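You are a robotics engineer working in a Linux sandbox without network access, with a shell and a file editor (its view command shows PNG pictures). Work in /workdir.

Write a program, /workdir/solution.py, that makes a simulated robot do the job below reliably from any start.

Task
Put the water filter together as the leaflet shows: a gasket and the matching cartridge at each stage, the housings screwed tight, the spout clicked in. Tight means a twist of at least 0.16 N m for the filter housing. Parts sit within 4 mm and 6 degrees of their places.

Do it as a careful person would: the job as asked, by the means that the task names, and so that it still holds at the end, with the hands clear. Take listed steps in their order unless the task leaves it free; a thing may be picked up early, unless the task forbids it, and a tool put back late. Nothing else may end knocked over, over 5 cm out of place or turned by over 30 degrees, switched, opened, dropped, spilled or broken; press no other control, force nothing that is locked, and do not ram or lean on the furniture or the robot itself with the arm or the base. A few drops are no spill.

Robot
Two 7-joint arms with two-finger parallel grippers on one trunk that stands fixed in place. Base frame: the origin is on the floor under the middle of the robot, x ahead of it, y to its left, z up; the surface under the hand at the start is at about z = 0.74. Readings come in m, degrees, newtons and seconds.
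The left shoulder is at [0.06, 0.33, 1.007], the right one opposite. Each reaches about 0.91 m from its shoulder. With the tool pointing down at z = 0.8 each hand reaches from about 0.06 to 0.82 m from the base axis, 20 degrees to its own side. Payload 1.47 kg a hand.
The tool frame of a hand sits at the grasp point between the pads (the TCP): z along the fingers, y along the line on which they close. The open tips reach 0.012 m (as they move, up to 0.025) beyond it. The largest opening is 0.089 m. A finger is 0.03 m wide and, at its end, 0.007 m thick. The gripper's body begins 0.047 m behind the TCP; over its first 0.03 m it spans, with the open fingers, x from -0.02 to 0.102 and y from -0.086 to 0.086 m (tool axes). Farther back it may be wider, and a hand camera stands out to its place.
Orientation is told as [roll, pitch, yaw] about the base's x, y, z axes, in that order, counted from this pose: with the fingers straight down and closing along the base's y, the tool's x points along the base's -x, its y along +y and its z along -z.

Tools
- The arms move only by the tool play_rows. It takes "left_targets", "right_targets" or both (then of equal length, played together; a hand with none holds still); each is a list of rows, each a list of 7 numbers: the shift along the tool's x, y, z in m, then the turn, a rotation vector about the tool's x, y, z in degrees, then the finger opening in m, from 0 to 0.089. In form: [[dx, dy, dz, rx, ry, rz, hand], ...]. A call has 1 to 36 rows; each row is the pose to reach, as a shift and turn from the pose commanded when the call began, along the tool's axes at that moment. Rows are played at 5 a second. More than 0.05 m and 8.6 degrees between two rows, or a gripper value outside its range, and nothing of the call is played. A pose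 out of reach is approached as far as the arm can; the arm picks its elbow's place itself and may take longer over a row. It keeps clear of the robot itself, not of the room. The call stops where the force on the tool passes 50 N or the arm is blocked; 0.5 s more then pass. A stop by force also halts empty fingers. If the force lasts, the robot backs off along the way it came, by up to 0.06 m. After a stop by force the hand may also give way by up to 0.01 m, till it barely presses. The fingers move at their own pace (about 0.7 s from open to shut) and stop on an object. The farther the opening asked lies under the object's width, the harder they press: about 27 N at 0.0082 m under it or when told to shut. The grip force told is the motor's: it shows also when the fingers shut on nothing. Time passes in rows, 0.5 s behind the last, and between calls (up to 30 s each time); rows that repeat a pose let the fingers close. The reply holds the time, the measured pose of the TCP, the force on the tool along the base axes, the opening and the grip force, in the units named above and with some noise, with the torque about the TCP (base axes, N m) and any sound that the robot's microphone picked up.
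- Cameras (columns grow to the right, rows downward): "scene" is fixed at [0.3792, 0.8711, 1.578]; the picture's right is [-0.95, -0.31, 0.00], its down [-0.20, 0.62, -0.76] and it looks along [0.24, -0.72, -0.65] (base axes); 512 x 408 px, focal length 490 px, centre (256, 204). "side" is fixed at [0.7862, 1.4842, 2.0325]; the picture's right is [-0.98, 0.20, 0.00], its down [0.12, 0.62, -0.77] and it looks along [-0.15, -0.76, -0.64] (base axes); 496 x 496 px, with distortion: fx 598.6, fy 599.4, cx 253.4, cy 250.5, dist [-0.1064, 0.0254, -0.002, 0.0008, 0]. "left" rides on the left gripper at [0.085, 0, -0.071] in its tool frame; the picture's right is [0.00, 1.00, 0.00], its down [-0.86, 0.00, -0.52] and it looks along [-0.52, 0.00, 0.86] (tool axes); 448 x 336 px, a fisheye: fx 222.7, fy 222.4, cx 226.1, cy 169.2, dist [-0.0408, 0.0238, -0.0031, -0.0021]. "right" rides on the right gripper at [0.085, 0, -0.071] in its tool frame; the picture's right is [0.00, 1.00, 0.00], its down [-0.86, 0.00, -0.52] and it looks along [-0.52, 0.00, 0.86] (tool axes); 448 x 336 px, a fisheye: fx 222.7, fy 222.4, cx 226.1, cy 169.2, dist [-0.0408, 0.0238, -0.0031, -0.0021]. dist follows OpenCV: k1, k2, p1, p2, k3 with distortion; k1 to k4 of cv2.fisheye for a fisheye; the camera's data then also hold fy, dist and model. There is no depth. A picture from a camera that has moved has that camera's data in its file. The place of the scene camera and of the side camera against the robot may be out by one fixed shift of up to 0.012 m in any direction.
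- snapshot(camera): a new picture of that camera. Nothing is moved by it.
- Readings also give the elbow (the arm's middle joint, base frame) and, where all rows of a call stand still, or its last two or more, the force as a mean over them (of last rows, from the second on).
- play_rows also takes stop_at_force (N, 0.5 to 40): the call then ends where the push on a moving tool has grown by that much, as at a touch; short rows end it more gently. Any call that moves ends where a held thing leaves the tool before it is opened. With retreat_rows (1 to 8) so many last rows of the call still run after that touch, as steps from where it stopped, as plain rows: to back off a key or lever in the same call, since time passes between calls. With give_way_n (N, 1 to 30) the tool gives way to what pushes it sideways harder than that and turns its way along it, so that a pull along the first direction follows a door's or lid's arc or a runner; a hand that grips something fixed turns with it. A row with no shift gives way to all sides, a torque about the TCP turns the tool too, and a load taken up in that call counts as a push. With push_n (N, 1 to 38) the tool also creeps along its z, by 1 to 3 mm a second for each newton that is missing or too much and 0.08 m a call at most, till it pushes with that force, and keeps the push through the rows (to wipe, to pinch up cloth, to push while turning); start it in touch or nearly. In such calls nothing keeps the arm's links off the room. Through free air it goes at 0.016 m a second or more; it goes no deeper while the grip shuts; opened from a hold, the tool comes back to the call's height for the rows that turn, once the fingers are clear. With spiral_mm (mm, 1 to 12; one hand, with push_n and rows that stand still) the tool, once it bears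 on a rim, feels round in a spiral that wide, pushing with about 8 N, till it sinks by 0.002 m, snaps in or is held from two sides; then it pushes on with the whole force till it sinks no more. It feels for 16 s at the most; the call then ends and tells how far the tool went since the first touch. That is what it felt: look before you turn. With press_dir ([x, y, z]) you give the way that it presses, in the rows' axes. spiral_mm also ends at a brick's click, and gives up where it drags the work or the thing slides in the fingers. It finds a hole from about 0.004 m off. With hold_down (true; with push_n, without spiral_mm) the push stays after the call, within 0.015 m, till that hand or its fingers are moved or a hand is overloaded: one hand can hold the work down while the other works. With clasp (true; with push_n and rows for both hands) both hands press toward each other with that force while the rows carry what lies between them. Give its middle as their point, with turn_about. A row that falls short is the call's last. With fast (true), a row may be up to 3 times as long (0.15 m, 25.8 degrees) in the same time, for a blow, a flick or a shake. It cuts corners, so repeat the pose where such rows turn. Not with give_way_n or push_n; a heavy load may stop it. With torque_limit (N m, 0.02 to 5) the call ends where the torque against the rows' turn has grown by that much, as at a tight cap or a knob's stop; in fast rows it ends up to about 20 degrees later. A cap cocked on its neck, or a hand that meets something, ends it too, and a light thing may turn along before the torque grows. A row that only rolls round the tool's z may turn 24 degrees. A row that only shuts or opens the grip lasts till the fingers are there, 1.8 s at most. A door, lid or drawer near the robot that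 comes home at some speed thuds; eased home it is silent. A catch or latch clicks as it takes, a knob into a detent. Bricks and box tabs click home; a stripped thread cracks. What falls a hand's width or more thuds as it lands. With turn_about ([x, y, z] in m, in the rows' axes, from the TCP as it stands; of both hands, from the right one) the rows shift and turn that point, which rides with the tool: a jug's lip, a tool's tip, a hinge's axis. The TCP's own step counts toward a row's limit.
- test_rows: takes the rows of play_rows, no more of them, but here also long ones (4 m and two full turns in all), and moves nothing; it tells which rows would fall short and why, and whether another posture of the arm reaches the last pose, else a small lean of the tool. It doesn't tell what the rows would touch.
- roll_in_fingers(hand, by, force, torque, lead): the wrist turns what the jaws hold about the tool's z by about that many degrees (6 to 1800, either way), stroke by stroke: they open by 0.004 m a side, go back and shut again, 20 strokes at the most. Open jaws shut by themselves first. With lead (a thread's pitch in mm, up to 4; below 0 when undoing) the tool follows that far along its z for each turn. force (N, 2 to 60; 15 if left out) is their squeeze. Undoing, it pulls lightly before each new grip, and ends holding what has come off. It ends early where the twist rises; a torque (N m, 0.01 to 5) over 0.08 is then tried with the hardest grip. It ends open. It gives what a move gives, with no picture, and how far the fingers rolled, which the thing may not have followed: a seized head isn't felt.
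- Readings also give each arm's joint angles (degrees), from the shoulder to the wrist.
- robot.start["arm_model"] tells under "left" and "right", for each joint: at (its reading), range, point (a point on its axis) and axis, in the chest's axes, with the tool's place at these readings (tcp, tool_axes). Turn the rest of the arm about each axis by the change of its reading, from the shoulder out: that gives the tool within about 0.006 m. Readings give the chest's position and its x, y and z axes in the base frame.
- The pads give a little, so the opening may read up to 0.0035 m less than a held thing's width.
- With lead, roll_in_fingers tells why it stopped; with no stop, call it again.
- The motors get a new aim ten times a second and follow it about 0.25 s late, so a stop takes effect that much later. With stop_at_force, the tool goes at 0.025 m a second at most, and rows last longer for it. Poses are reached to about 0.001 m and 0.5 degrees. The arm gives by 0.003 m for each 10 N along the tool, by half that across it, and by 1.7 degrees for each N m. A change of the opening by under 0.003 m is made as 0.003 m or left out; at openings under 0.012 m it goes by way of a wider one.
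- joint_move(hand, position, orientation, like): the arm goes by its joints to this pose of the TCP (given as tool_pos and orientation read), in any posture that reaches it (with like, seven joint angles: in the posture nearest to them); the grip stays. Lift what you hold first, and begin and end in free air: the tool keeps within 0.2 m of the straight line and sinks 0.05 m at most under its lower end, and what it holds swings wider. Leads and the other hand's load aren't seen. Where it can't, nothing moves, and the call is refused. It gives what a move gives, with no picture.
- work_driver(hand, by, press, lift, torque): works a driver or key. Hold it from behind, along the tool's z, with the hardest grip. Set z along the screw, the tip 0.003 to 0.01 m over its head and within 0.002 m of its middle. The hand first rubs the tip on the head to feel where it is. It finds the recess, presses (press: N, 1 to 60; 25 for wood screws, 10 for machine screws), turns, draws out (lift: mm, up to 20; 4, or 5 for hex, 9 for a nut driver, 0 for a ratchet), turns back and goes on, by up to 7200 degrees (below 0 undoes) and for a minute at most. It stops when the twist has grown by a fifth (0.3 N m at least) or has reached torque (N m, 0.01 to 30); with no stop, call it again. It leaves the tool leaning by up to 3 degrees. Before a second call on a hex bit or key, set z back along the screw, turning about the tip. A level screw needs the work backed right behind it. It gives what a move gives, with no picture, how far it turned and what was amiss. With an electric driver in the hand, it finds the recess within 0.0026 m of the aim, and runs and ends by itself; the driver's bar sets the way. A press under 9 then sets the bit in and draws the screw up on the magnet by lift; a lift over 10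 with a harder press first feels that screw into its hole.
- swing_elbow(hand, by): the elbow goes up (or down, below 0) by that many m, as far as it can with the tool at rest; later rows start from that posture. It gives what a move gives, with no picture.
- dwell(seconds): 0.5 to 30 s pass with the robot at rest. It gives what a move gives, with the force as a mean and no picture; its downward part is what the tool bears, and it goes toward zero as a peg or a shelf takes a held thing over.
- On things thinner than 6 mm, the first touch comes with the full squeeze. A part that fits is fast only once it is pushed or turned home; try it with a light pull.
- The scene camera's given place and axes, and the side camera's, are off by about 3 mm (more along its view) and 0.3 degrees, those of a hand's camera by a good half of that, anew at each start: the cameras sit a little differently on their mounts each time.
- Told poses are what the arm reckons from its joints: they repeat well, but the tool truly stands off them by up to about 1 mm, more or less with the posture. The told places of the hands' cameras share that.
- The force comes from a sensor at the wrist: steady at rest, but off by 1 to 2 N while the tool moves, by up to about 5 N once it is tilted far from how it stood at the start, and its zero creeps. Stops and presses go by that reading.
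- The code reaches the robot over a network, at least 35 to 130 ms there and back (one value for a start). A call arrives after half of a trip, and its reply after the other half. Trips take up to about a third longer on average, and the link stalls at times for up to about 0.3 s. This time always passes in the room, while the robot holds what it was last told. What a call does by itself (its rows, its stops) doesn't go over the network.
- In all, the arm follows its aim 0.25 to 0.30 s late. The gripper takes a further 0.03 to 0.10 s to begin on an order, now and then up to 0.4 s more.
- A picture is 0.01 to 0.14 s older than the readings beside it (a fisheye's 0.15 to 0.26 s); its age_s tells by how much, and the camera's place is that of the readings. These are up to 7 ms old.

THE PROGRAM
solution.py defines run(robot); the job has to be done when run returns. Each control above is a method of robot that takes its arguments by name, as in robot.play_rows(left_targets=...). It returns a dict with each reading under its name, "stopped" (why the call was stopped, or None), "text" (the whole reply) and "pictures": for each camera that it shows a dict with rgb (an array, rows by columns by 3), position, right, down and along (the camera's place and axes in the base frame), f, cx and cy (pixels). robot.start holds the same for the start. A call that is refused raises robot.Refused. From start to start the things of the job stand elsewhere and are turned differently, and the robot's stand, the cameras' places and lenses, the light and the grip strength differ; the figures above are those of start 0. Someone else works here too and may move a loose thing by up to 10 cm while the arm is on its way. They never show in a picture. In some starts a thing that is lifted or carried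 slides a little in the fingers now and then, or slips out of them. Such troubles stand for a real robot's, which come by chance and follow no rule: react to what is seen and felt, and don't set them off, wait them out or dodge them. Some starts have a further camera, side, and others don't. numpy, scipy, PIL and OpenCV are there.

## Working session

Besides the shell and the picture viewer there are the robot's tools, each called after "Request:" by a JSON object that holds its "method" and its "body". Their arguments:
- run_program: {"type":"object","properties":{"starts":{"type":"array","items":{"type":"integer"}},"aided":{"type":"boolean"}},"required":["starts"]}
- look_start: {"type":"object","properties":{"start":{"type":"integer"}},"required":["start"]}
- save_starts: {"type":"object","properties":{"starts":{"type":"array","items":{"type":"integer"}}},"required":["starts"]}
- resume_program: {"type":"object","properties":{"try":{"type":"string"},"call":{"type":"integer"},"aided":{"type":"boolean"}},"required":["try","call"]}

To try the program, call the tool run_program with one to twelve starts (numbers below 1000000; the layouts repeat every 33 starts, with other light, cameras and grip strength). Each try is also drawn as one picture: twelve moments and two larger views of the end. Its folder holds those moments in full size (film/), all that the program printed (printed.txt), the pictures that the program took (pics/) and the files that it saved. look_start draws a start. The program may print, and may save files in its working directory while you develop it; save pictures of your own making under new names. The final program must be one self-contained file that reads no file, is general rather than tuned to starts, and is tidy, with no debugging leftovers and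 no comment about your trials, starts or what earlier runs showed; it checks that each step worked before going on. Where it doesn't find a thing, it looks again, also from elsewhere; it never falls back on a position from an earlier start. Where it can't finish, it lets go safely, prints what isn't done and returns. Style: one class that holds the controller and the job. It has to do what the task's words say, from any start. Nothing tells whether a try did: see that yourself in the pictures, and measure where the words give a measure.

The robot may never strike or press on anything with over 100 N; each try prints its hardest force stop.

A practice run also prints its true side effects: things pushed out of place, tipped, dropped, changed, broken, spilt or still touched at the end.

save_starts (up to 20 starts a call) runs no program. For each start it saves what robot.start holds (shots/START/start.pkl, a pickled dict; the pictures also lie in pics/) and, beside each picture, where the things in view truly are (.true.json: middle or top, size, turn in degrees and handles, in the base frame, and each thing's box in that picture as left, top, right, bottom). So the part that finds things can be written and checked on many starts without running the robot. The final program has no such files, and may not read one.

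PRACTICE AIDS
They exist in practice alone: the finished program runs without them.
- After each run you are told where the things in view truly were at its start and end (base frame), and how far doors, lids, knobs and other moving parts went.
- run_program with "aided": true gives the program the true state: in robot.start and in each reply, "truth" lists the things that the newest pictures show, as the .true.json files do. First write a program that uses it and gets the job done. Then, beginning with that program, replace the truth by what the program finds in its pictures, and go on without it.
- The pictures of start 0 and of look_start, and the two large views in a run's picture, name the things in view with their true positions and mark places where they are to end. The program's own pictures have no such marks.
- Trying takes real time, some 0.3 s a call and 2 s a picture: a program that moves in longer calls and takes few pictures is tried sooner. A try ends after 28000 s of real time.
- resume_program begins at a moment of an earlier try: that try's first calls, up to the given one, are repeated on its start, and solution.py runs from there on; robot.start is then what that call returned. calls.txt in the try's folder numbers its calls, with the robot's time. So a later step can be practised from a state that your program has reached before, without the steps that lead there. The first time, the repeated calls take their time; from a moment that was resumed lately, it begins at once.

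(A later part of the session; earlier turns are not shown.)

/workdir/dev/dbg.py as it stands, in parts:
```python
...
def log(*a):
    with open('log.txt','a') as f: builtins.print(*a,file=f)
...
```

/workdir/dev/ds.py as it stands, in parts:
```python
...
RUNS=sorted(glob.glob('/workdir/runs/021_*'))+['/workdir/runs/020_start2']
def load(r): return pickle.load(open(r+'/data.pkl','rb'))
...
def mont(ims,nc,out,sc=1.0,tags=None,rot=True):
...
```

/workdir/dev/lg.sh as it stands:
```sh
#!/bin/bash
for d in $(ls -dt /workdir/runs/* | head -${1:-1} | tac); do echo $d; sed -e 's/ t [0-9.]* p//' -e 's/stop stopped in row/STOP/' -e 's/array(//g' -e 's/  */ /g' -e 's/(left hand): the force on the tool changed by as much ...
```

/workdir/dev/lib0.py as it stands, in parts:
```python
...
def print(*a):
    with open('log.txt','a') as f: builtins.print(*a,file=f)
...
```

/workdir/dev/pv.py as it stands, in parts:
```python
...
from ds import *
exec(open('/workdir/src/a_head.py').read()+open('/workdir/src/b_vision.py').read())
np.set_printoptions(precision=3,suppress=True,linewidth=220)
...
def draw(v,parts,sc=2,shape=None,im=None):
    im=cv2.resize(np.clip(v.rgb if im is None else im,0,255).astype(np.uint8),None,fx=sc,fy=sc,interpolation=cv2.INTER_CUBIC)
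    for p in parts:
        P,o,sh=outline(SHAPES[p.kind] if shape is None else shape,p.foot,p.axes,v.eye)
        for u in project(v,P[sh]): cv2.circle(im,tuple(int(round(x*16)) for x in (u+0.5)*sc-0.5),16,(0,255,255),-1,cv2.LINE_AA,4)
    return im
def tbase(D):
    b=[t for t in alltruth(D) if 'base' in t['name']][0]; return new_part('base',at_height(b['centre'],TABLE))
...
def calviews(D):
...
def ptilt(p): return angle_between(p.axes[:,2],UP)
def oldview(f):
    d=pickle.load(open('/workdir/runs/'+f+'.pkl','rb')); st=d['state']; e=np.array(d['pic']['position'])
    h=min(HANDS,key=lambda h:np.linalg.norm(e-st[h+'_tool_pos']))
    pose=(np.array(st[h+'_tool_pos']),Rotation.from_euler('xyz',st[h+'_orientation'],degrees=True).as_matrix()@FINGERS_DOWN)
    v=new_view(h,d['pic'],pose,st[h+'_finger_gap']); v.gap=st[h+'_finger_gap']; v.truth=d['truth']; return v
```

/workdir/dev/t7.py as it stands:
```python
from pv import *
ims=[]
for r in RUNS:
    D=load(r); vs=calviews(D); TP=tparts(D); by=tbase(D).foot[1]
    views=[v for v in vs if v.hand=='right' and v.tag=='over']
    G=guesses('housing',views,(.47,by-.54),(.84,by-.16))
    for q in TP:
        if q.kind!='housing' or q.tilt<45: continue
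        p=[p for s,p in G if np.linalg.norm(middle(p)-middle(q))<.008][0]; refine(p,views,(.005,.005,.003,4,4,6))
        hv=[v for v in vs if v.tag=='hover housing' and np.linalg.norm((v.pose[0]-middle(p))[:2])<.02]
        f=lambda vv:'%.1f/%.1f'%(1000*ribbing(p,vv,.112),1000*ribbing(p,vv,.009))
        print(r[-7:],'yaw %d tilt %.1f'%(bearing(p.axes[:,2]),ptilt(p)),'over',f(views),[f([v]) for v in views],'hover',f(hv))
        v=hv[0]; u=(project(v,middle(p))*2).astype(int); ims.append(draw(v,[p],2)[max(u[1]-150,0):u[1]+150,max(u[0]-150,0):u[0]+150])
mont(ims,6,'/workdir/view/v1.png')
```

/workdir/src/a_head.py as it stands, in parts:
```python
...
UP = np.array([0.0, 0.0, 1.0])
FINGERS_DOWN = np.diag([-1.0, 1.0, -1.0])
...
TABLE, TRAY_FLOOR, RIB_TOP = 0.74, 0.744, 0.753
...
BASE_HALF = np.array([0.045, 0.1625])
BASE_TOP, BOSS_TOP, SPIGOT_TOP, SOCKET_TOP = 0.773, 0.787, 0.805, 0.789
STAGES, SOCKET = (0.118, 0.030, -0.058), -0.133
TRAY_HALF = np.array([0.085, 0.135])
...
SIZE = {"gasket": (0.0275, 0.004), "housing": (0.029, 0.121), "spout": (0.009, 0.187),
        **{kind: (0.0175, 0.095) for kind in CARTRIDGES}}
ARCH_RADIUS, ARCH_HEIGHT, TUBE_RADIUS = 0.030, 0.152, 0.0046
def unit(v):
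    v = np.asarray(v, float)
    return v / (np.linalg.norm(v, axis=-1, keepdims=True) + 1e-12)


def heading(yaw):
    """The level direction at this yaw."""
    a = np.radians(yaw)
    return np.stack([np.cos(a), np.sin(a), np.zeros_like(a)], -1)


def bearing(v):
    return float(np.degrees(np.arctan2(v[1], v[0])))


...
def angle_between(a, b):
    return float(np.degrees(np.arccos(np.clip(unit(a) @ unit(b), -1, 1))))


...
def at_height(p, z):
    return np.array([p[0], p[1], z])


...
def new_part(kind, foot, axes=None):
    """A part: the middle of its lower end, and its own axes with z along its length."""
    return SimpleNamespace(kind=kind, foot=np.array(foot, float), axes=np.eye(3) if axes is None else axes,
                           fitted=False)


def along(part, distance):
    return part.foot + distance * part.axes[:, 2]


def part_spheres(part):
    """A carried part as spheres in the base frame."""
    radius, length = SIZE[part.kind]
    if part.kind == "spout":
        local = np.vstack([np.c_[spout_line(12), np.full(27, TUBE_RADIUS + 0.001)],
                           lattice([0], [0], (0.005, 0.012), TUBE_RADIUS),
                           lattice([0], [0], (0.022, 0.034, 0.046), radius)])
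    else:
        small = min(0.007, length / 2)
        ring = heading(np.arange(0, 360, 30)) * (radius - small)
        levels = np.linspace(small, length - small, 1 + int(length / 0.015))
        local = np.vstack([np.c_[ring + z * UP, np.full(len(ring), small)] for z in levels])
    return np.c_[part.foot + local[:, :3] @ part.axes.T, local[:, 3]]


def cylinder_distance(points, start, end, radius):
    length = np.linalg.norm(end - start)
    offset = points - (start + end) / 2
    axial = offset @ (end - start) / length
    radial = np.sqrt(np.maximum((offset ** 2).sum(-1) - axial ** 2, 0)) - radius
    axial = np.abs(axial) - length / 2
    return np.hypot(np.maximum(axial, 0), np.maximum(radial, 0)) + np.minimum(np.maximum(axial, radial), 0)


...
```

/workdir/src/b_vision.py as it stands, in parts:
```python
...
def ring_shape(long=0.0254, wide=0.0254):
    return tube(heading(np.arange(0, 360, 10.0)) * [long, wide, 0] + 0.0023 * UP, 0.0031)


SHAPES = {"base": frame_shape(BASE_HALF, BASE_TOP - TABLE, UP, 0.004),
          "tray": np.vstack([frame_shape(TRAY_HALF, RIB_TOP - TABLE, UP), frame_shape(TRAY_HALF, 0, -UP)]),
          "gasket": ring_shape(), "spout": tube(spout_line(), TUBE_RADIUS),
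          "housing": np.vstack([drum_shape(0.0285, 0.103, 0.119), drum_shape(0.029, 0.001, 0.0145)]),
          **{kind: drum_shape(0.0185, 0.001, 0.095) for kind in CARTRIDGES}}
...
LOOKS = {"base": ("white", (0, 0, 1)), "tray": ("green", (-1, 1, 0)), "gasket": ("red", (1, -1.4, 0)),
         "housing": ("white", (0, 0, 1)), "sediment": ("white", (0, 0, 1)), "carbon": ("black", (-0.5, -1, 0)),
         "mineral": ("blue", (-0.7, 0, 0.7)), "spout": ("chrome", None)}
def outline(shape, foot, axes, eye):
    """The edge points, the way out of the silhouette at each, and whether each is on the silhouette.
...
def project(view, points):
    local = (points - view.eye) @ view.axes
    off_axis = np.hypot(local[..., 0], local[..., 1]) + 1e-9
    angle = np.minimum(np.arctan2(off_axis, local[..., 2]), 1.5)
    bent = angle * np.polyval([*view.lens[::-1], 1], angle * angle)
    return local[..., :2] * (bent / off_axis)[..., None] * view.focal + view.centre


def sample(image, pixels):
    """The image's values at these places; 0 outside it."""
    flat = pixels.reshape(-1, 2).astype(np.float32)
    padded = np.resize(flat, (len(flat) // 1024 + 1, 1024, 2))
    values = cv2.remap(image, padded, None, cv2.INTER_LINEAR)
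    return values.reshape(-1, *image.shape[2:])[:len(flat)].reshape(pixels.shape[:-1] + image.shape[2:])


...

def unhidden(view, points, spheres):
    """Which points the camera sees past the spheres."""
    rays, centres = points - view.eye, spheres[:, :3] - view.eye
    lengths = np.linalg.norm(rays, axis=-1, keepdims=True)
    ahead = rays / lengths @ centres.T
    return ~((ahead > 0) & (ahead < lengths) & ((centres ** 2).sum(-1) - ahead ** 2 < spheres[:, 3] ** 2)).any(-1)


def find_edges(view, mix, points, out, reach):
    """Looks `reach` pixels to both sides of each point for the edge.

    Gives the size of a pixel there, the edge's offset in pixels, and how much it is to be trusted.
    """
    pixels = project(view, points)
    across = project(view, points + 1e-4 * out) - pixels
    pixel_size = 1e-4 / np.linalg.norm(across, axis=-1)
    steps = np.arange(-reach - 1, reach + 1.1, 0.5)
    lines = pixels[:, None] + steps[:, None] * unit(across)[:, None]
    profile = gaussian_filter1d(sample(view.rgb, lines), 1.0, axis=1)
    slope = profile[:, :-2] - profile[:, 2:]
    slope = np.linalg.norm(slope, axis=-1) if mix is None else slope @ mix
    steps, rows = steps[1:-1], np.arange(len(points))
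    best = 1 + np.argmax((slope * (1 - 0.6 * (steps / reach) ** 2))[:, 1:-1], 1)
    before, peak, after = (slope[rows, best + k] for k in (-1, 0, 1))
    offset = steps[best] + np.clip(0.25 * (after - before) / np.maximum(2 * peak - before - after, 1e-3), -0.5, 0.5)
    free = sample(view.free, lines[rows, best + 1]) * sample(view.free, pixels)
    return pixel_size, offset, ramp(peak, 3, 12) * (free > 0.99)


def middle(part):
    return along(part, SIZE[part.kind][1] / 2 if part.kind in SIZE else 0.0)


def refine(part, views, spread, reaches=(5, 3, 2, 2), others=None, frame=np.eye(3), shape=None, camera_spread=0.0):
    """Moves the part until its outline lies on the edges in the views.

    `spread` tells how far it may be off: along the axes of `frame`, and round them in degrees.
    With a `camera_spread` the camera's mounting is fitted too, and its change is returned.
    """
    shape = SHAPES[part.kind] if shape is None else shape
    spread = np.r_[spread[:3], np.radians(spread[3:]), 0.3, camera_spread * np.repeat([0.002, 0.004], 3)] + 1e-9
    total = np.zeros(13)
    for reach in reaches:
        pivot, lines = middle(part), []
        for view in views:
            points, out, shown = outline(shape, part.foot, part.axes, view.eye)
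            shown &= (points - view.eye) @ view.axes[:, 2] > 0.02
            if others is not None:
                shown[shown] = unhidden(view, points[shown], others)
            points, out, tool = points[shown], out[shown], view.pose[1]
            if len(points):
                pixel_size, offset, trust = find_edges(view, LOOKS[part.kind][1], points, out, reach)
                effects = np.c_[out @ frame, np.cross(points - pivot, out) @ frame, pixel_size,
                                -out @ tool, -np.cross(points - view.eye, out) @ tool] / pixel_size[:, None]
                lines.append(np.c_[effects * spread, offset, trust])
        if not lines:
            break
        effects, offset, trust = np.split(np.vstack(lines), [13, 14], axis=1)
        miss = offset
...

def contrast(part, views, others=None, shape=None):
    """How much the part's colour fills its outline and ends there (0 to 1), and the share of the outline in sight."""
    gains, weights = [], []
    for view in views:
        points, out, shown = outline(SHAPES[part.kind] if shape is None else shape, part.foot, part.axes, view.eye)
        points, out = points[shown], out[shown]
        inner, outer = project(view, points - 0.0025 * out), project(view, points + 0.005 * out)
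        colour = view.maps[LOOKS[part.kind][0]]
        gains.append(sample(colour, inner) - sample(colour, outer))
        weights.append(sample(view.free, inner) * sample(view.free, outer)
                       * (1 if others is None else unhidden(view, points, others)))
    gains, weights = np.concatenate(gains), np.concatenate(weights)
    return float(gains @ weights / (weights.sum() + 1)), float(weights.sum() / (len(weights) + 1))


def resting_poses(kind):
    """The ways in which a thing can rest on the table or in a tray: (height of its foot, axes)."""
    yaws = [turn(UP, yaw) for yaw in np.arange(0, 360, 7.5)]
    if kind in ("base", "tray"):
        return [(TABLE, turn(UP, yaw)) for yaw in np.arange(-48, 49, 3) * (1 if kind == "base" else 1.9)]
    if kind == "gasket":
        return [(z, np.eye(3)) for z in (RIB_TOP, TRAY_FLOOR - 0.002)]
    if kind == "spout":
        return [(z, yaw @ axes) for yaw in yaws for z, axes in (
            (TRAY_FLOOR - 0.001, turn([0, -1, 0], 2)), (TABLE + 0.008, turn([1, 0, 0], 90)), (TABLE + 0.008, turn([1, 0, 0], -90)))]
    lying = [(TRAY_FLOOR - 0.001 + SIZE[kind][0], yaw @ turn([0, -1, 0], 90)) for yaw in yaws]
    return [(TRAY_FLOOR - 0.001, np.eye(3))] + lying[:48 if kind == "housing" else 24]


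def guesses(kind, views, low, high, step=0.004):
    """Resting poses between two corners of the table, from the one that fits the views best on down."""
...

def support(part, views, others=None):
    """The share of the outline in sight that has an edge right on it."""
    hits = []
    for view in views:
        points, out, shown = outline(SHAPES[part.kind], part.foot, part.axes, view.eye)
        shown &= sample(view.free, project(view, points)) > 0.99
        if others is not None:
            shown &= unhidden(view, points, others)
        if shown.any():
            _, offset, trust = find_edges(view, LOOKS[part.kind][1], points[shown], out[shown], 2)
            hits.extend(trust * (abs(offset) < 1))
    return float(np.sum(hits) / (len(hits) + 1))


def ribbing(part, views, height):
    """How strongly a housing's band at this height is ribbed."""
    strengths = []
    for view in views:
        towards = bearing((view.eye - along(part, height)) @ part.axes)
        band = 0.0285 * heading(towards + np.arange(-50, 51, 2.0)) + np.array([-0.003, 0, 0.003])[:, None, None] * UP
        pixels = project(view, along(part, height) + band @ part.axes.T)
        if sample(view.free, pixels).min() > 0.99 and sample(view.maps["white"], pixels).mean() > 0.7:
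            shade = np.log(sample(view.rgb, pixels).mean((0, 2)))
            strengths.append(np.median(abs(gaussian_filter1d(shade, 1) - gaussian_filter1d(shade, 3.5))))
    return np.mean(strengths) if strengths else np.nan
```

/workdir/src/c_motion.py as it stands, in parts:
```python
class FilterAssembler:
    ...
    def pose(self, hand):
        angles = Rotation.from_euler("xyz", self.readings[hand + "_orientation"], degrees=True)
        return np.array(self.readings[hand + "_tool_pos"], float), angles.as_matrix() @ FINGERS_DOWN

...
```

View /workdir/view/v1.png

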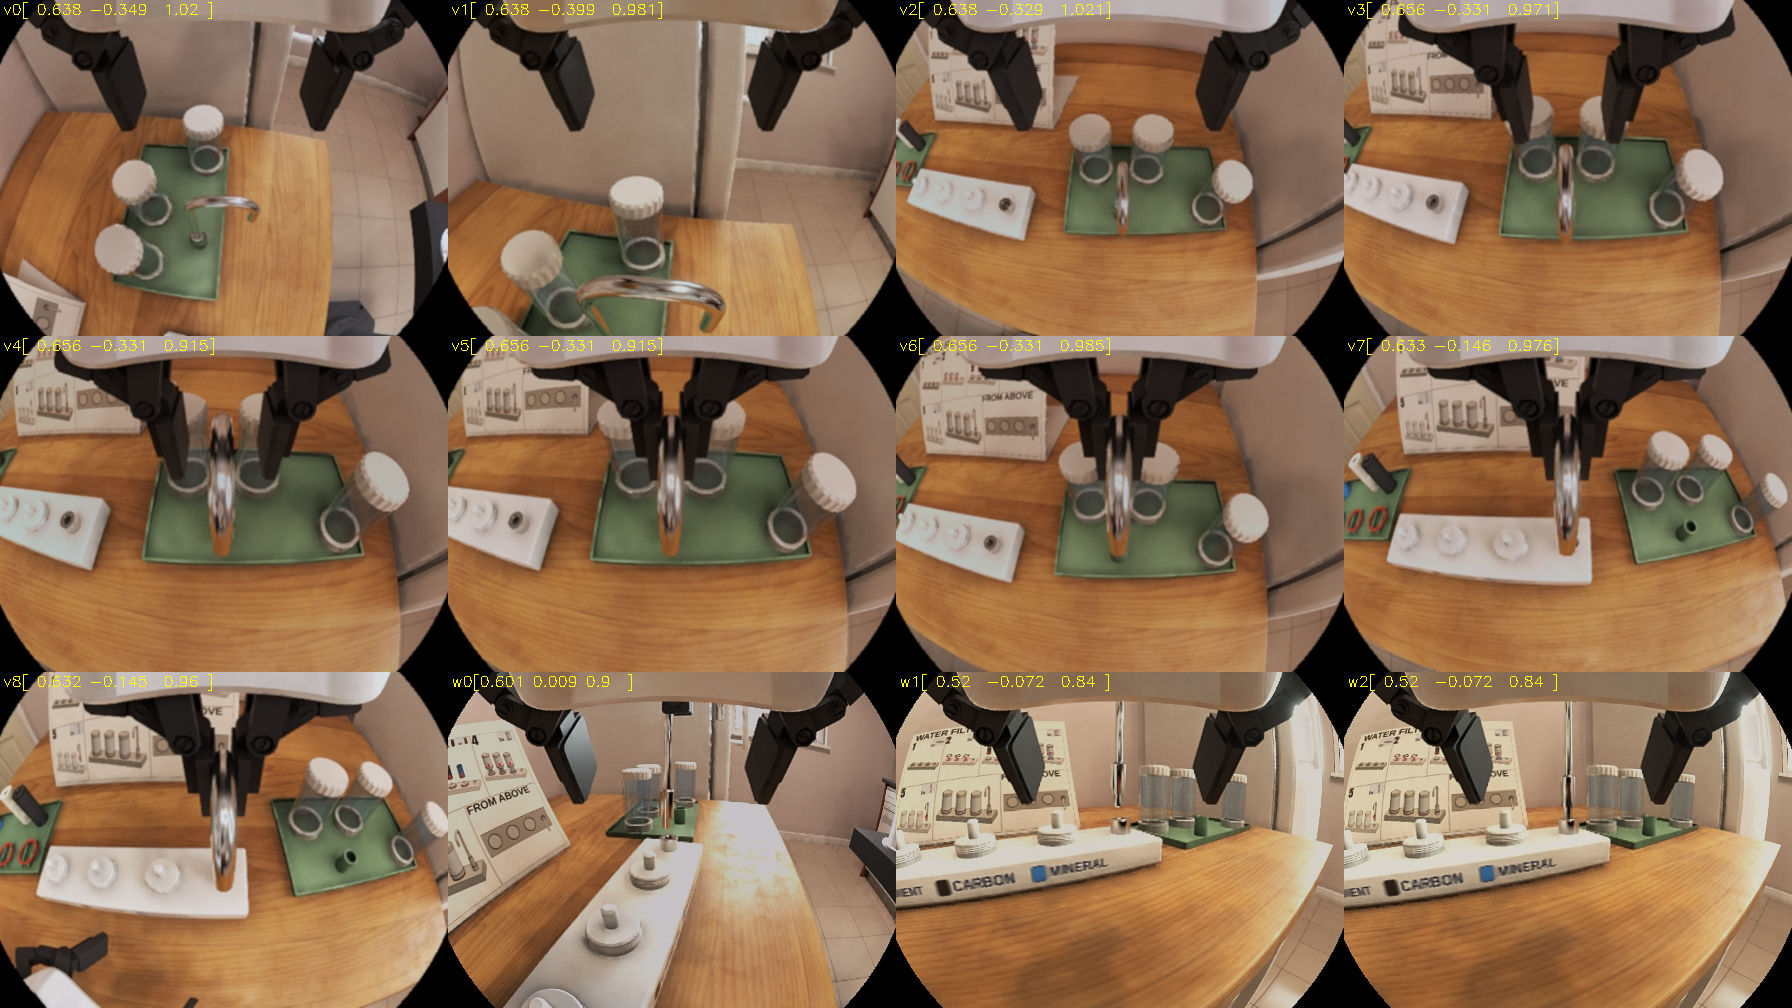

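```bash
cd /workdir/dev; cat > t8.py <<'E'
from pv import *
def tool(v,p): return ((p.foot-v.pose[0])@v.pose[1]*1000).round(1), (np.degrees(Rotation.from_matrix(v.pose[1].T@p.axes@FINGERS_DOWN).as_rotvec())).round(1)
for run in ('011_start0','011_start6'):
  for g in range(3):
    v=oldview(f'{run}/g{g}_2'); s=f'gap {v.gap} '
    best=[]
    for a in np.arange(.030,.040,.001):
        p=new_part('gasket',v.pose[0]+v.pose[1]@[0,0,.0185],v.pose[1]@FINGERS_DOWN); sh=ring_shape(a,v.gap/2-.0022)
        refine(p,[v],(.004,.002,.0003,2,2,2),frame=v.pose[1],shape=sh); best.append((p.dbg[1],a,tool(v,p),p.dbg))
    print(s,min(best,key=lambda b:b[0])[1:3])
    v=oldview(f'{run}/g{g}_3'); p=new_part('gasket',v.pose[0]+v.pose[1]@[0,0,.0185],v.pose[1]@FINGERS_DOWN)
    refine(p,[v],(.004,.002,.003,3,6,2),frame=v.pose[1]); print('    round',v.gap,tool(v,p),np.array(p.dbg))
    v=oldview(f'{run}/g{g}_5'); c=min((t['centre'] for t in v.truth if 'gasket' in t['name']),key=lambda c:np.linalg.norm(c-v.pose[0])); p=new_part('gasket',at_height(v.pose[0],.773))
    refine(p,[v],(.003,.003,.004,8,8,1),reaches=(8,5,3,2)); print('    after',c,(middle(p)*1000).round(1),round(ptilt(p),1),np.array(p.dbg))
# ribs
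D=load('../runs/021_start3'); vs=calviews(D); by=tbase(D).foot[1]; views=[v for v in vs if v.hand=='right' and v.tag=='over']
p=guesses('housing',views,(.47,by-.54),(.84,by-.16))[0][1]; refine(p,views,(.005,.005,.003,4,4,6))
for v in views:
    t=bearing((v.eye-along(p,.112))@p.axes)+np.arange(-50,51,2.); sh=np.log(sample(v.rgb,project(v,along(p,.112)+.0285*heading(t)@p.axes.T)).mean(-1)); sh-=gaussian_filter1d(sh,5)
    print([int(abs((sh*np.hanning(51))@np.exp(1j*n*np.radians(t)))*100) for n in range(12,30,2)])
ims=[]
for r in RUNS[:8]:
    D=load(r); v=calviews(D)[-1]; b=tbase(D); refine(b,[v],(.003,.003,.001,.1,.1,1))
    Y,Z=np.meshgrid(np.arange(.1625,-.1625,-.0005),np.arange(.033,0,-.0005)); P=b.foot+np.stack([Y*0-.045,Y,Z],-1)@b.axes.T; u=project(v,P)
    ims+=[sample(v.rgb,u),sample(v.maps['black'],u)[...,None]*[255,0,0]+sample(v.maps['blue'],u)[...,None]*[0,255,255]]
mont(ims,2,'../view/v1.png',rot=False)
E
python t8.py; cat exp8.py | tail -25
```

```text
gap 0.0328  (np.float64(0.03), (array([-3.1, -0.1, 18.5]), array([-0. ,  0.2, -0.1])))
    round 0.0548 (array([-0.9,  0.1, 18.5]), array([-0.1, -4.4,  0. ])) [ 0.057  0.31  45.     0.8  ]
    after [0.645, 0.106, 0.775] [644.7 106.2 780.2] 13.5 [-0.017  0.27  53.     0.83 ]
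gap 0.0332  (np.float64(0.031), (array([-4.8, -0. , 18.5]), array([0. , 0.5, 0.1])))
    round 0.0548 (array([-2.1, -0.1, 19.5]), array([-0. , -0.7,  0. ])) [ 0.005  0.248 56.     0.911]
    after [0.647, 0.018, 0.783] [650.   18.8 780.4] 6.2 [-0.029  0.402 61.     0.77 ]
gap 0.0332  (np.float64(0.036000000000000004), (array([ 1.1, -0.7, 18.5]), array([-0. , -0. , -0.2])))
    round 0.0548 (array([-0.7, -0.5, 19.9]), array([-0.3, -0.2,  0. ])) [ 0.01   0.206 53.     0.868]
    after [0.645, -0.071, 0.775] [644.4 -71.5 774. ] 0.5 [-0.023  0.235 54.     0.889]
gap 0.0328  (np.float64(0.03900000000000001), (array([-3.5,  1.4, 18.5]), array([0.1, 0.2, 0.7])))
    round 0.0549 (array([ 1.9, -0.9, 17. ]), array([-0.3, -0.1, -0. ])) [ 0.018  0.307 37.     0.919]
    after [0.644, 0.107, 0.775] [641.9 105.8 775.8] 2.5 [-0.121  0.108 49.     0.878]
gap 0.0328  (np.float64(0.032), (array([-3.7, -1.6, 18.5]), array([-0. ,  0.4, -0.7])))
    round 0.0549 (array([ 1.8, -0.9, 16.5]), array([-0.5, -0.6, -0. ])) [ 0.006  0.357 49.     0.714]
    after [0.642, 0.018, 0.783] [639.8  19.5 783. ] 15.9 [-0.163  0.152 72.     0.889]
gap 0.0328  (np.float64(0.031), (array([-3.4, -0.9, 18.5]), array([0. , 0.3, 0.1])))
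    round 0.0549 (array([ 1.6, -1.1, 16.6]), array([ 0.2, -1.9,  0. ])) [-0.05   0.387 52.     0.808]
    after [0.645, -0.073, 0.784] [644.6 -72.5 783. ] 16.5 [-0.026  0.364 69.     0.739]
[13, 16, 11, 10, 29, 36, 28, 13, 3]
[6, 12, 8, 16, 42, 53, 41, 21, 7]
[8, 13, 10, 21, 44, 55, 45, 24, 7]
    y2=yaw if c.last['left_joint angles'][6]<0 else c.az(h,[bx,byy])-20
    c.move(h,[bx,byy,0.845],yawR(y2))
    c.move(h,[bx,byy,0.80],stop_at_force=5); c.show(h,'g')
    c.move(h,grip=0.062,hold=3);  c.rel(h,[0,0,0.09]); c.snap(h,'g'); print('up',c.near(h,'gasket'))
    n='mineral'
    x,y,_=C[n]; yaw=c.az(h,C[n])+15
    c.jm(h,[x-0.05,y,0.93],yaw,-15); c.move(h,[x,y,0.88],grip=0.045); c.move(h,[x,y,0.834]); c.move(h,grip=0.02,hold=3); c.show(h,'grip')
    c.rel(h,[0,0,0.13]); print(c.near(h,n))
    c.move(h,[bx,byy,0.95]); c.snap(h,'c2'); print(c.near(h,n))
    c.move(h,[bx,byy,0.90])
    r=c.move(h,[bx,byy,0.87],stop_at_force=4,step=0.002); c.show(h,'z %s'%(c.near(h,n),))
    c.move(h,grip=0.05,hold=2); c.rel(h,[0,0,0.06]); c.snap(h,'c5'); print('up',c.near(h,n),c.tr('base'))
    c.move(h,[0.45,0.35,1.0],yawR(0))
    h='right'; n='housing'
    x,y,_=H[0][0]
    c.jm(h,[x-0.03,y,0.97],-20); c.move(h,[x,y,0.90],grip=0.075); c.snap(h,'h0'); c.move(h,[x,y,0.853]); c.show(h,'at'); c.move(h,grip=0.04,hold=3); c.show(h,'grip'); c.snap(h,'h1')
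    c.rel(h,[0,0,0.06]); c.move(h,[x-0.02,y+0.05,1.01]); c.show(h,'lift %s'%(c.near(h,n),))
    c.move(h,[bx,byy,1.01]); c.snap(h,'h2'); c.show(h,'over %s'%(c.near(h,n),))
    c.move(h,[bx,byy,0.92],stop_at_force=4); c.show(h,'z %s'%(c.near(h,n),)); c.snap(h,'h3')
    c.move(h,[bx,byy,0.88],stop_at_force=4,step=0.002); c.show(h,'z %s'%(c.near(h,n),)); c.snap(h,'h4')
    print(c.last['text'])
    for k in range(14):
        r=c.move(h,R=c.cmd[h][1]@Rot.from_euler('z',20,degrees=True).as_matrix(),push_n=5,torque_limit=0.2); c.show(h,'turn %s'%(c.near(h,n),))
        if r['stopped']: break
    c.snap(h,'h5'); print(c.tr('base'),c.tr('gasket'))
```

View /workdir/view/v1.png

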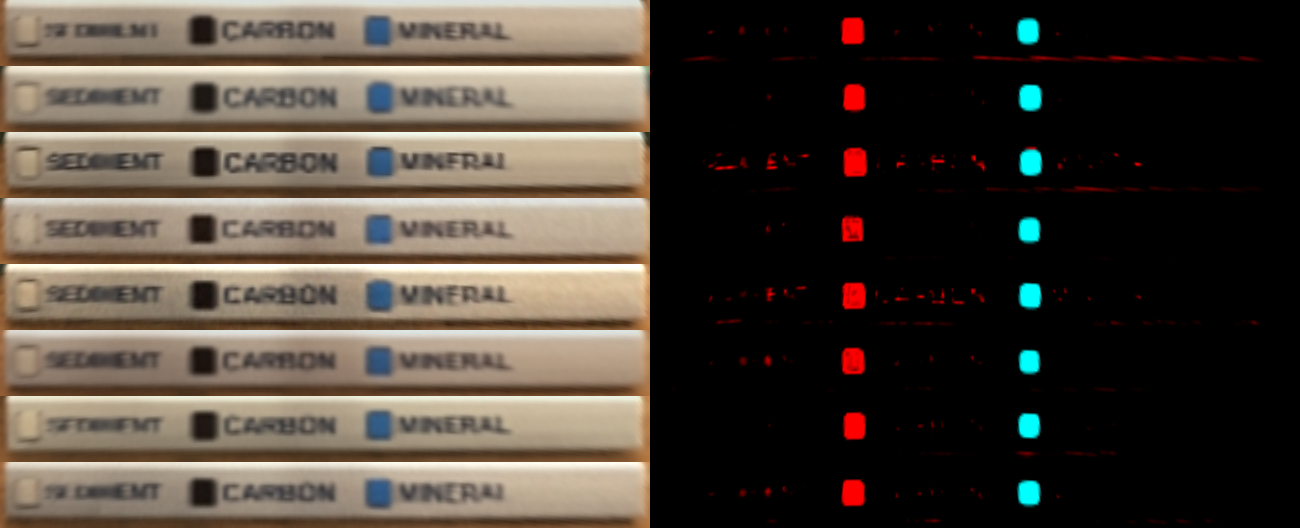

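```bash
cd /workdir; python - <<'E'
s=open('src/a_head.py').read()
s=s[:s.index("def cylinder_distance")]
s+='''def prism_distance(plan, z, low, high):
    """The distance to an upright prism, given the distance to its ground plan."""
    tall = np.maximum(low - z, z - high)
    return np.hypot(np.maximum(plan, 0), np.maximum(tall, 0)) + np.minimum(np.maximum(plan, tall), 0)


def distance_to(thing, points):
    """The distance from each point to the thing; below zero inside it."""
    x, y, z = np.moveaxis((points - thing.foot) @ thing.axes, -1, 0)
    if thing.kind == "base":
        stage = np.min([np.hypot(x, y - at) for at in STAGES], 0)
        prisms = [(np.maximum(abs(x) - BASE_HALF[0], abs(y) - BASE_HALF[1]), 0, BASE_TOP - TABLE),
                  (stage - 0.022, 0, BOSS_TOP - TABLE), (stage - 0.006, 0, SPIGOT_TOP - TABLE),
                  (np.hypot(x, y - SOCKET) - 0.012, 0, SOCKET_TOP - TABLE)]
    elif thing.kind == "tray":
        plan = np.maximum(abs(x) - TRAY_HALF[0], abs(y) - TRAY_HALF[1])
        prisms = [(plan, 0, TRAY_FLOOR - TABLE), (abs(plan + 0.002) - 0.002, 0, RIB_TOP - TABLE)]
    elif thing.kind == "spout":
        arch = np.hypot(np.hypot(x + ARCH_RADIUS, np.maximum(z - ARCH_HEIGHT, 0)) - ARCH_RADIUS, y)
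        prisms = [(arch - TUBE_RADIUS, 0.13, 1), (np.hypot(x, y) - TUBE_RADIUS, 0, ARCH_HEIGHT),
                  (np.hypot(x, y) - 0.012, 0, 0.052)]
    elif thing.kind == "gasket":
        prisms = [(abs(np.hypot(x, y) - 0.025) - 0.0025, 0, SIZE["gasket"][1])]
    else:
        prisms = [(np.hypot(x, y) - SIZE[thing.kind][0], 0, SIZE[thing.kind][1])]
    return np.min([prism_distance(plan, z, low, high) for plan, low, high in prisms], 0)


def moved(part, pose):
    """A copy of a part that is given in the frame `pose`, told in that frame's own parent."""
    return new_part(part.kind, pose[0] + pose[1] @ part.foot, pose[1] @ part.axes)


def inverse(pose):
    return -pose[1].T @ pose[0], pose[1].T
'''
s=s.replace('''def part_spheres(part):''','''def middle(part):
    return along(part, SIZE[part.kind][1] / 2 if part.kind in SIZE else 0.0)


def lean_of(part):
    return angle_between(part.axes[:, 2], UP)


def part_spheres(part):''').replace('"""A carried part as spheres in the base frame."""','"""The part as spheres."""')
open('src/a_head.py','w').write(s)
s=open('src/b_vision.py').read()
old=s[s.index("def unhidden"):s.index("def find_edges")]
s=s.replace(old,'''def in_sight(view, points, others):
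    """How far each point is in the picture, clear of the gripper and not behind one of the other things."""
    way = points[:, None] + np.geomspace(0.004, 0.16, 20)[:, None] * unit(view.eye - points)[:, None]
    clear = np.all([(distance_to(thing, way) > 0).all(1) for thing in others], 0)
    return clear & (sample(view.free, project(view, points)) > 0.99)


def silhouette(part, view, others, shape=None):
    """The points of the part's outline that are in sight, the way out at each, and their share of the whole."""
    points, out, shown = outline(SHAPES[part.kind] if shape is None else shape, part.foot, part.axes, view.eye)
    seen = in_sight(view, points[shown], others)
    return points[shown][seen], out[shown][seen], seen.sum() / (len(seen) + 1)


''')
old=s[s.index("def middle"):s.index("def refine")]; s=s.replace(old,'')
s=s.replace("others=None, frame=np.eye(3)","others=(), frame=np.eye(3)")
old=s[s.index("            points, out, shown = outline(shape, part.foot"):s.index("            if len(points):")]
s=s.replace(old,"            (points, out, _), tool = silhouette(part, view, others, shape), view.pose[1]\n")
s=s.replace('    shape = SHAPES[part.kind] if shape is None else shape\n    spread','    spread')
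old=s[s.index("def contrast"):s.index("def resting_poses")]
s=s.replace(old,'''def evidence(part, views, others=()):
    """How well the views bear the part out.

    Gives the share of its outline that is in sight, the share of that with an edge right on it,
    and how sharply the part's colour ends there.
    """
    colour, mix = LOOKS[part.kind]
    shares, scores = [], [np.zeros((1, 2))]
    for view in views:
        points, out, share = silhouette(part, view, others)
        shares.append(share)
        if len(points):
            _, offset, trust = find_edges(view, mix, points, out, 2)
            inner, outer = (sample(view.maps[colour], project(view, points + depth * out)) for depth in (-0.0025, 0.005))
            scores.append(np.c_[trust * (abs(offset) < 1), inner - outer])
    return (max(shares), *np.vstack(scores).mean(0))


''')
old=s[s.index("def support"):s.index("def ribbing")]; s=s.replace(old,'')
old=s[s.index("def ribbing"):]
s=s.replace(old,'''def ribbing(housing, views, height):
    """How strongly the housing's band at this height shows the cap's 22 ribs."""
    strengths = [0.0]
    for view in views:
        angles = bearing((view.eye - along(housing, height)) @ housing.axes) + np.arange(-50, 51, 2.0)
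        pixels = project(view, along(housing, height) + 0.0285 * heading(angles) @ housing.axes.T)
        if sample(view.free, pixels).min() > 0.99:
            shade = np.log(sample(view.rgb, pixels).mean(-1) + 4)
            ripple = np.clip(shade - gaussian_filter1d(shade, 4), -0.03, 0.03)
            strengths.append(abs(ripple @ np.exp(22j * np.radians(angles))))
    return sum(strengths) / max(1, len(strengths) - 1)
''')
open('src/b_vision.py','w').write(s)
E
cd dev; python t7.py | cut -c1-150; python - <<'E'
from pv import *
ims=[]
for run in ('011_start0','011_start6'):
  for g in range(3):
    v=oldview(f'{run}/g{g}_2'); p=new_part('gasket',v.pose[0]+v.pose[1]@[0,0,.020],v.pose[1]@FINGERS_DOWN); sh=ring_shape(.034,v.gap/2-.0022)
    ims.append(draw(v,[p],4,sh)[680:1060,760:1050])
    v=oldview(f'{run}/g{g}_5'); c=min((t['centre'] for t in v.truth if 'gasket' in t['name']),key=lambda c:np.linalg.norm(c-v.pose[0])); p=new_part('gasket',at_height(v.pose[0],.773))
    b=new_part('base',at_height([t['centre'] for t in v.truth if 'base' in t['name']][0],TABLE))
    refine(p,[v],(.003,.003,.004,8,8,1),reaches=(8,5,3,2),others=[b]); print('    after',c,(middle(p)*1000).round(1),round(ptilt(p),1),np.array(evidence(p,[v],[b])))
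mont(ims,6,'../view/v1.png')
E
```

```text
start13 yaw 6 tilt 90.2 over 646.6/205.9 ['686.3/144.5', '663.6/198.1', '589.9/275.2'] hover 328.0/91.0
start13 yaw 175 tilt 90.5 over 98.1/513.2 ['49.5/447.8', '191.3/598.6', '53.3/493.3'] hover 37.3/118.3
start18 yaw -1 tilt 90.6 over 94.1/294.4 ['46.3/349.3', '108.9/274.3', '127.2/259.7'] hover 46.6/377.4
start28 yaw 4 tilt 90.4 over 445.3/140.7 ['531.2/97.3', '401.1/74.8', '403.8/250.0'] hover 567.0/83.3
start28 yaw 174 tilt 90.3 over 125.5/354.7 ['120.2/106.7', '90.9/400.2', '165.3/557.3'] hover 72.7/543.9
_start3 yaw 79 tilt 90.6 over 710.8/103.2 ['675.1/86.7', '707.8/148.1', '749.5/74.8'] hover 873.0/122.4
start30 yaw -149 tilt 90.6 over 226.6/69.9 ['120.9/54.5', '155.2/89.7', '403.9/65.4'] hover 96.9/46.8
start30 yaw -13 tilt 91.0 over 67.5/406.8 ['63.5/294.7', '12.5/493.2', '126.6/432.4'] hover 85.1/366.2
start31 yaw 147 tilt 90.6 over 407.5/79.2 ['484.6/83.4', '299.7/25.2', '438.0/129.2'] hover 339.8/133.4
_start4 yaw 172 tilt 90.5 over 93.8/435.3 ['56.4/519.5', '127.6/430.8', '97.4/355.4'] hover 82.8/217.9
_start5 yaw -15 tilt 90.6 over 122.6/482.1 ['183.9/455.6', '57.9/515.5', '125.9/475.3'] hover 160.1/477.8
_start2 yaw 84 tilt 91.1 over 724.1/130.3 ['735.7/176.2', '772.8/77.7', '663.7/137.1'] hover 773.2/123.5
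    after [0.645, 0.106, 0.775] [646.1 106.3 773. ] 1.0 [0.589 0.939 0.842]
    after [0.647, 0.018, 0.783] [648.6  18.6 779.1] 14.3 [0.644 0.927 0.805]
    after [0.645, -0.071, 0.775] [644.5 -71.8 773.5] 0.9 [0.575 0.977 0.875]
    after [0.644, 0.107, 0.775] [641.8 105.8 775.7] 1.6 [0.603 0.956 0.908]
    after [0.642, 0.018, 0.783] [639.8  19.5 782.9] 15.8 [0.89  0.955 0.985]
    after [0.645, -0.073, 0.784] [644.6 -72.6 782.8] 16.4 [0.781 0.983 0.903]
```

View /workdir/view/v1.png

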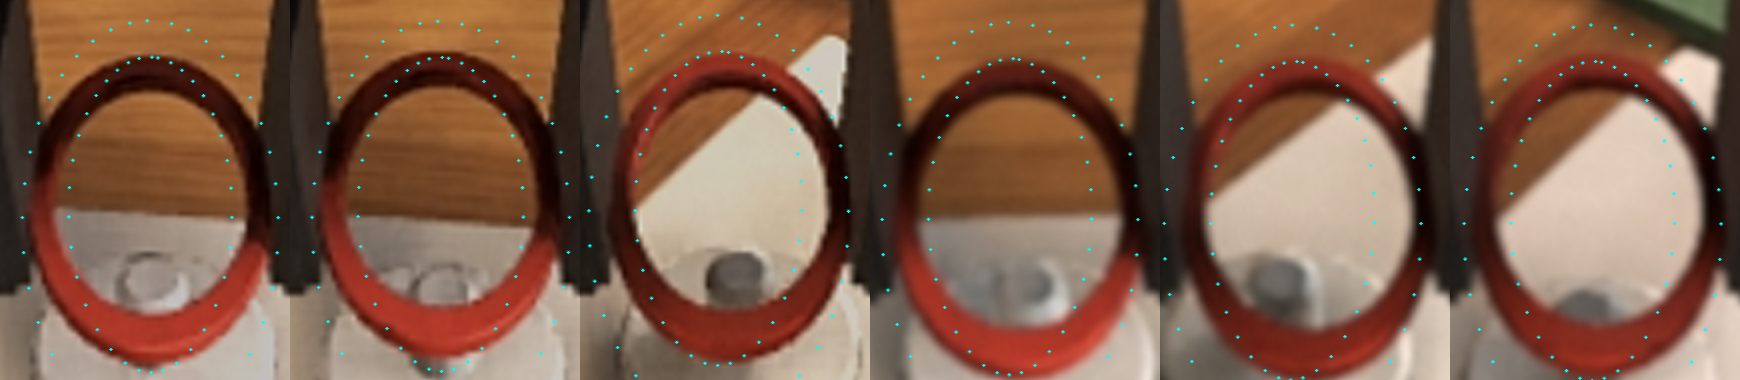

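```bash
cd /workdir; for n in 9 10 11; do echo "== $n"; tail -14 dev/exp$n.py | cut -c1-260; done; for r in 012 014 015 017; do echo $r; sed -e 's/ t [0-9.]* p//' -e 's/stop stopped in row/STOP/' -e 's/  */ /g' runs/${r}_start0/log.txt | grep -v '^left\|^right\|^chest\|^time' | tail -9 | cut -c1-250; done
```

```text
== 9
def run(robot):
    c=Ctl(robot); h='right'; n='housing'; c.grip[h]=0.072
    c.snap(h,'h0')
    for k in range(2): c.move(h,R=c.cmd[h][1]@Rot.from_euler('z',-125,degrees=True).as_matrix(),astep=20)
    c.show(h,'back')
    c.move(h,grip=0.04,hold=3); c.show(h,'grip')
    c.move(h,hold=2,push_n=15)
    for k in range(36):
        R=c.cmd[h][1]@Rot.from_euler('z',7,degrees=True).as_matrix()
        r=c.move(h,R=R,hold=2); print(c.near(h,n)[1],c.tr('base')[0][1],r['right_orientation'][2],r['right_wrist_force'],r['right_ft_torque'][2],[l for l in r['text'].split('\n') if not l.startswith(('left','right','chest','time_s'))])
        if abs(c.tr('base')[0][1]+90)>8: break
== 10
    P=np.array(s[0])+u*0.028
    # side views of the spout
    c.jm(h,[P[0]-0.03,P[1]-0.02,1.02],-80); c.snap(h,'v0')
    c.move(h,[P[0]-0.03,P[1]-0.07,0.98],rpy2R([0,-30,-80])); c.snap(h,'v1')
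    c.move(h,[P[0]-0.03,P[1]-0.02,1.02],yawR(-80))
    c.jm(h,[P[0]-0.03,P[1],1.02],yaw); c.snap(h,'v2')
    G=P-u*0.012
    c.move(h,[G[0],G[1],0.97],grip=0.04); c.snap(h,'v3')
    c.move(h,[G[0],G[1],0.915]); c.snap(h,'v4'); c.move(h,grip=0.0,hold=3); c.show(h,'grip %s'%(c.near(h,n),)); c.snap(h,'v5')
    c.rel(h,[0,0,0.07],step=0.02); c.show(h,'lift %s'%(c.near(h,n),)); c.snap(h,'v6')
    c.move(h,[0.645-0.012,by-0.133,0.975],yawR(0)); c.show(h,'over %s'%(c.near(h,n),)); c.snap(h,'v7')
    c.jm('left',[0.60,by+0.02,0.90],-75,-35); c.snap('left','w0')
    c.jm('left',[0.52,by-0.06,0.84],-30,-45); c.snap('left','w1')
    c.rel(h,[0,0,-0.05],stop_at_force=3,step=0.002); c.show(h,'down %s'%(c.near(h,n),)); c.snap(h,'v8'); c.snap('left','w2')
== 11
def run(robot):
    c=Ctl(robot); h='right'; n='spout'; c.grip[h]=0.0
    c.snap(h,'a')
    for k in range(22):
        r=c.rel(h,[0,0,-0.001],hold=1); c.show(h,'%s'%(c.near(h,n)[1],))
        if r['right_wrist_force'][2]>30: break
    c.snap('left','w0')
    c.move(h,hold=5,push_n=20); c.show(h,'push %s'%(c.near(h,n)[1],))
    c.snap('left','w1')
    for k in range(8):
        r=c.rel(h,[0,0,0.0012],hold=1); c.show(h,'%s'%(c.near(h,n)[1],))
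        if r['right_wrist_force'][2]<-5: break
    c.move(h,grip=0.03,hold=2); c.rel(h,[0,0,0.06]); c.snap(h,'b'); c.snap('left','w2'); print(c.tr(n))
012
turn (array([-0.0008, 0. , -0.0486]), ([0.645, -0.07, 0.843], 136.0, 0)) r [0.6458, -0.07, 0.8916] [-0.1, 0.0, -160.2] F [0.5, 0.2, 3.8] T [-0.06, 0.12, 0.03] gap 0.0572 27.3 stop 
turn (array([-0.0009, 0.0004, -0.0485]), ([0.645, -0.07, 0.843], 116.0, 0)) r [0.6459, -0.0704, 0.8915] [-0.1, 0.0, -180.0] F [0.5, 0.1, 4.0] T [-0.03, 0.11, 0.03] gap 0.0572 27.1 stop 
turn (array([-0.0009, 0.0006, -0.0484]), ([0.645, -0.07, 0.843], 96.0, 0)) r [0.6459, -0.0706, 0.8914] [-0.1, 0.0, 159.9] F [0.7, -0.5, 3.9] T [-0.02, 0.13, 0.04] gap 0.0572 27.4 stop 
turn (array([-0.0008, 0.0007, -0.0483]), ([0.645, -0.07, 0.843], 75.0, 0)) r [0.6458, -0.0707, 0.8913] [0.0, -0.1, 139.7] F [-2.7, -2.1, 4.9] T [0.0, 0.05, 0.03] gap 0.0572 26.8 stop 
turn (array([-0.0007, 0.0009, -0.0482]), ([0.645, -0.07, 0.843], 56.0, 0)) r [0.6457, -0.0709, 0.8912] [0.0, -0.1, 119.9] F [-2.6, -2.1, 4.9] T [0.01, 0.06, 0.04] gap 0.0572 26.9 stop 
turn (array([-0.0005, 0.0009, -0.0491]), ([0.645, -0.07, 0.842], 35.0, 0)) r [0.6455, -0.0709, 0.8911] [0.0, -0.1, 99.7] F [-2.1, -1.4, 3.2] T [0.02, 0.04, 0.03] gap 0.0572 26.3 stop 
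turn (array([-0.0001, 0.0007, -0.0489]), ([0.645, -0.07, 0.842], 16.0, 0)) r [0.6451, -0.0707, 0.8909] [0.0, -0.1, 79.9] F [-2.4, -1.9, 4.2] T [-0.02, 0.09, 0.04] gap 0.0572 27.2 stop 
turn (array([ 0.0001, 0.0006, -0.0488]), ([0.645, -0.07, 0.842], -4.0, 0)) r [0.6449, -0.0706, 0.8908] [0.0, -0.1, 60.0] F [-2.3, -1.9, 4.2] T [-0.02, 0.05, 0.03] gap 0.0572 27.2 stop 
[([0.645, -0.012, 0.772], -90.0, 0)] [([0.667, 0.41, 0.755], -85.0, 0), ([0.675, 0.322, 0.755], -85.0, 0), ([0.644, -0.07, 0.775], -85.0, 0)]
014
([0.645, -0.07, 0.838], 11.0, 0) b -90.0 r [0.6454, -0.0703, 0.8884] [0.2, -0.2, -3.8] F [-3.7, 2.0, 14.4] T [0.02, 0.02, 0.0] gap 0.058 26.7 stop 
([0.645, -0.07, 0.838], 11.0, 0) b -90.0 r [0.6454, -0.0703, 0.8884] [0.2, -0.2, -3.8] F [-3.7, 2.0, 14.5] T [0.03, 0.02, 0.02] gap 0.058 26.8 stop 
([0.645, -0.07, 0.838], 11.0, 0) b -90.0 r [0.6454, -0.0703, 0.8884] [0.2, -0.2, -3.8] F [-3.6, 2.1, 14.6] T [0.01, 0.06, 0.02] gap 0.058 26.9 stop 
([0.645, -0.07, 0.838], 11.0, 0) b -90.0 r [0.6454, -0.0703, 0.8884] [0.2, -0.2, -3.8] F [-3.7, 2.1, 14.5] T [0.01, 0.03, 0.02] gap 0.058 26.2 stop 
([0.645, -0.07, 0.838], 11.0, 0) b -90.0 r [0.6454, -0.0703, 0.8884] [0.2, -0.2, -3.8] F [-3.7, 2.1, 14.5] T [0.01, 0.04, 0.01] gap 0.058 26.7 stop 
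([0.645, -0.07, 0.838], 11.0, 0) b -90.0 r [0.6454, -0.0703, 0.8883] [0.2, -0.2, -3.8] F [-3.8, 2.1, 14.5] T [0.02, 0.02, 0.0] gap 0.058 26.9 stop 
([0.645, -0.07, 0.838], 11.0, 0) b -90.0 r [0.6454, -0.0703, 0.8883] [0.2, -0.2, -3.8] F [-3.7, 2.0, 14.5] T [0.02, 0.04, 0.01] gap 0.058 26.5 stop 
([0.645, -0.07, 0.838], 11.0, 0) b -90.0 r [0.6454, -0.0703, 0.8883] [0.2, -0.2, -3.8] F [-3.7, 2.1, 14.5] T [0.0, 0.02, 0.02] gap 0.058 26.2 stop 
([0.645, -0.07, 0.838], 11.0, 0) b -90.0 r [0.6454, -0.0703, 0.8883] [0.2, -0.2, -3.8] F [-3.7, 2.1, 14.6] T [0.0, 0.03, 0.01] gap 0.058 26.9 stop 
015
([0.645, -0.07, 0.838], -85.0, 0) -90.0 133.8 [0.3, -0.6, 2.2] 0.3 []
([0.645, -0.07, 0.838], -85.0, 0) -90.0 127.4 [-0.3, -0.5, 2.7] 0.64 []
([0.645, -0.07, 0.838], -85.0, 0) -90.0 121.2 [-0.2, 1.8, 0.4] 0.98 []
([0.644, -0.07, 0.838], -85.0, 0) -91.0 113.3 [0.7, -0.8, 0.1] 0.54 []
([0.644, -0.07, 0.838], -85.0, 0) -91.0 105.8 [-3.4, 0.4, 0.6] 0.32 []
([0.644, -0.07, 0.838], -85.0, 0) -91.0 99.4 [-3.7, -1.4, 0.7] 0.54 []
([0.644, -0.07, 0.838], -85.0, 0) -91.0 92.9 [-3.5, -1.9, 0.8] 0.8 []
([0.643, -0.07, 0.838], -86.0, 0) -91.0 85.4 [-2.3, 0.8, 0.0] 0.63 []
([0.644, -0.07, 0.838], -86.0, 0) -91.0 78.2 [-4.5, -1.7, 0.0] 0.53 []
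017
([0.617, -0.146, 0.867], -90.0, 0) r [0.6343, -0.146, 0.9446] [0.2, -0.9, 0.0] F [-4.3, -2.3, 18.2] T [0.0, -0.04, 0.03] gap 0.0088 26.6 stop 
([0.617, -0.146, 0.867], -90.0, 0) r [0.6343, -0.146, 0.9446] [0.2, -0.9, 0.0] F [-3.2, -2.2, 15.3] T [0.02, -0.13, 0.03] gap 0.0088 26.3 stop 
([0.617, -0.146, 0.867], -90.0, 0) r [0.6344, -0.146, 0.9446] [0.2, -0.9, 0.0] F [-3.1, -1.3, 13.8] T [0.04, -0.17, 0.0] gap 0.0088 26.6 stop 
([0.617, -0.146, 0.867], -90.0, 0) r [0.6343, -0.146, 0.9446] [0.2, -0.9, 0.0] F [-1.9, -2.2, 12.1] T [0.04, -0.19, 0.04] gap 0.0088 26.4 stop 
([0.617, -0.146, 0.867], -90.0, 0) r [0.6344, -0.146, 0.9446] [0.2, -0.9, 0.0] F [-1.8, -1.2, 10.5] T [0.03, -0.21, 0.01] gap 0.0088 26.7 stop 
([0.617, -0.146, 0.867], -90.0, 0) r [0.6343, -0.146, 0.9446] [0.2, -0.9, 0.0] F [-0.8, -2.1, 9.0] T [0.04, -0.23, 0.05] gap 0.0088 26.7 stop 
([0.617, -0.146, 0.867], -90.0, 0) r [0.6343, -0.146, 0.9446] [0.1, -0.9, 0.0] F [0.6, -2.1, 6.0] T [0.05, -0.27, 0.05] gap 0.0088 26.5 stop 
([0.617, -0.146, 0.867], -90.0, 0) r [0.6343, -0.146, 0.9446] [0.1, -0.8, 0.0] F [0.8, -1.0, 4.5] T [0.05, -0.28, 0.05] gap 0.0088 26.6 stop 
[([0.617, -0.146, 0.867], -90.0, 0)]
```

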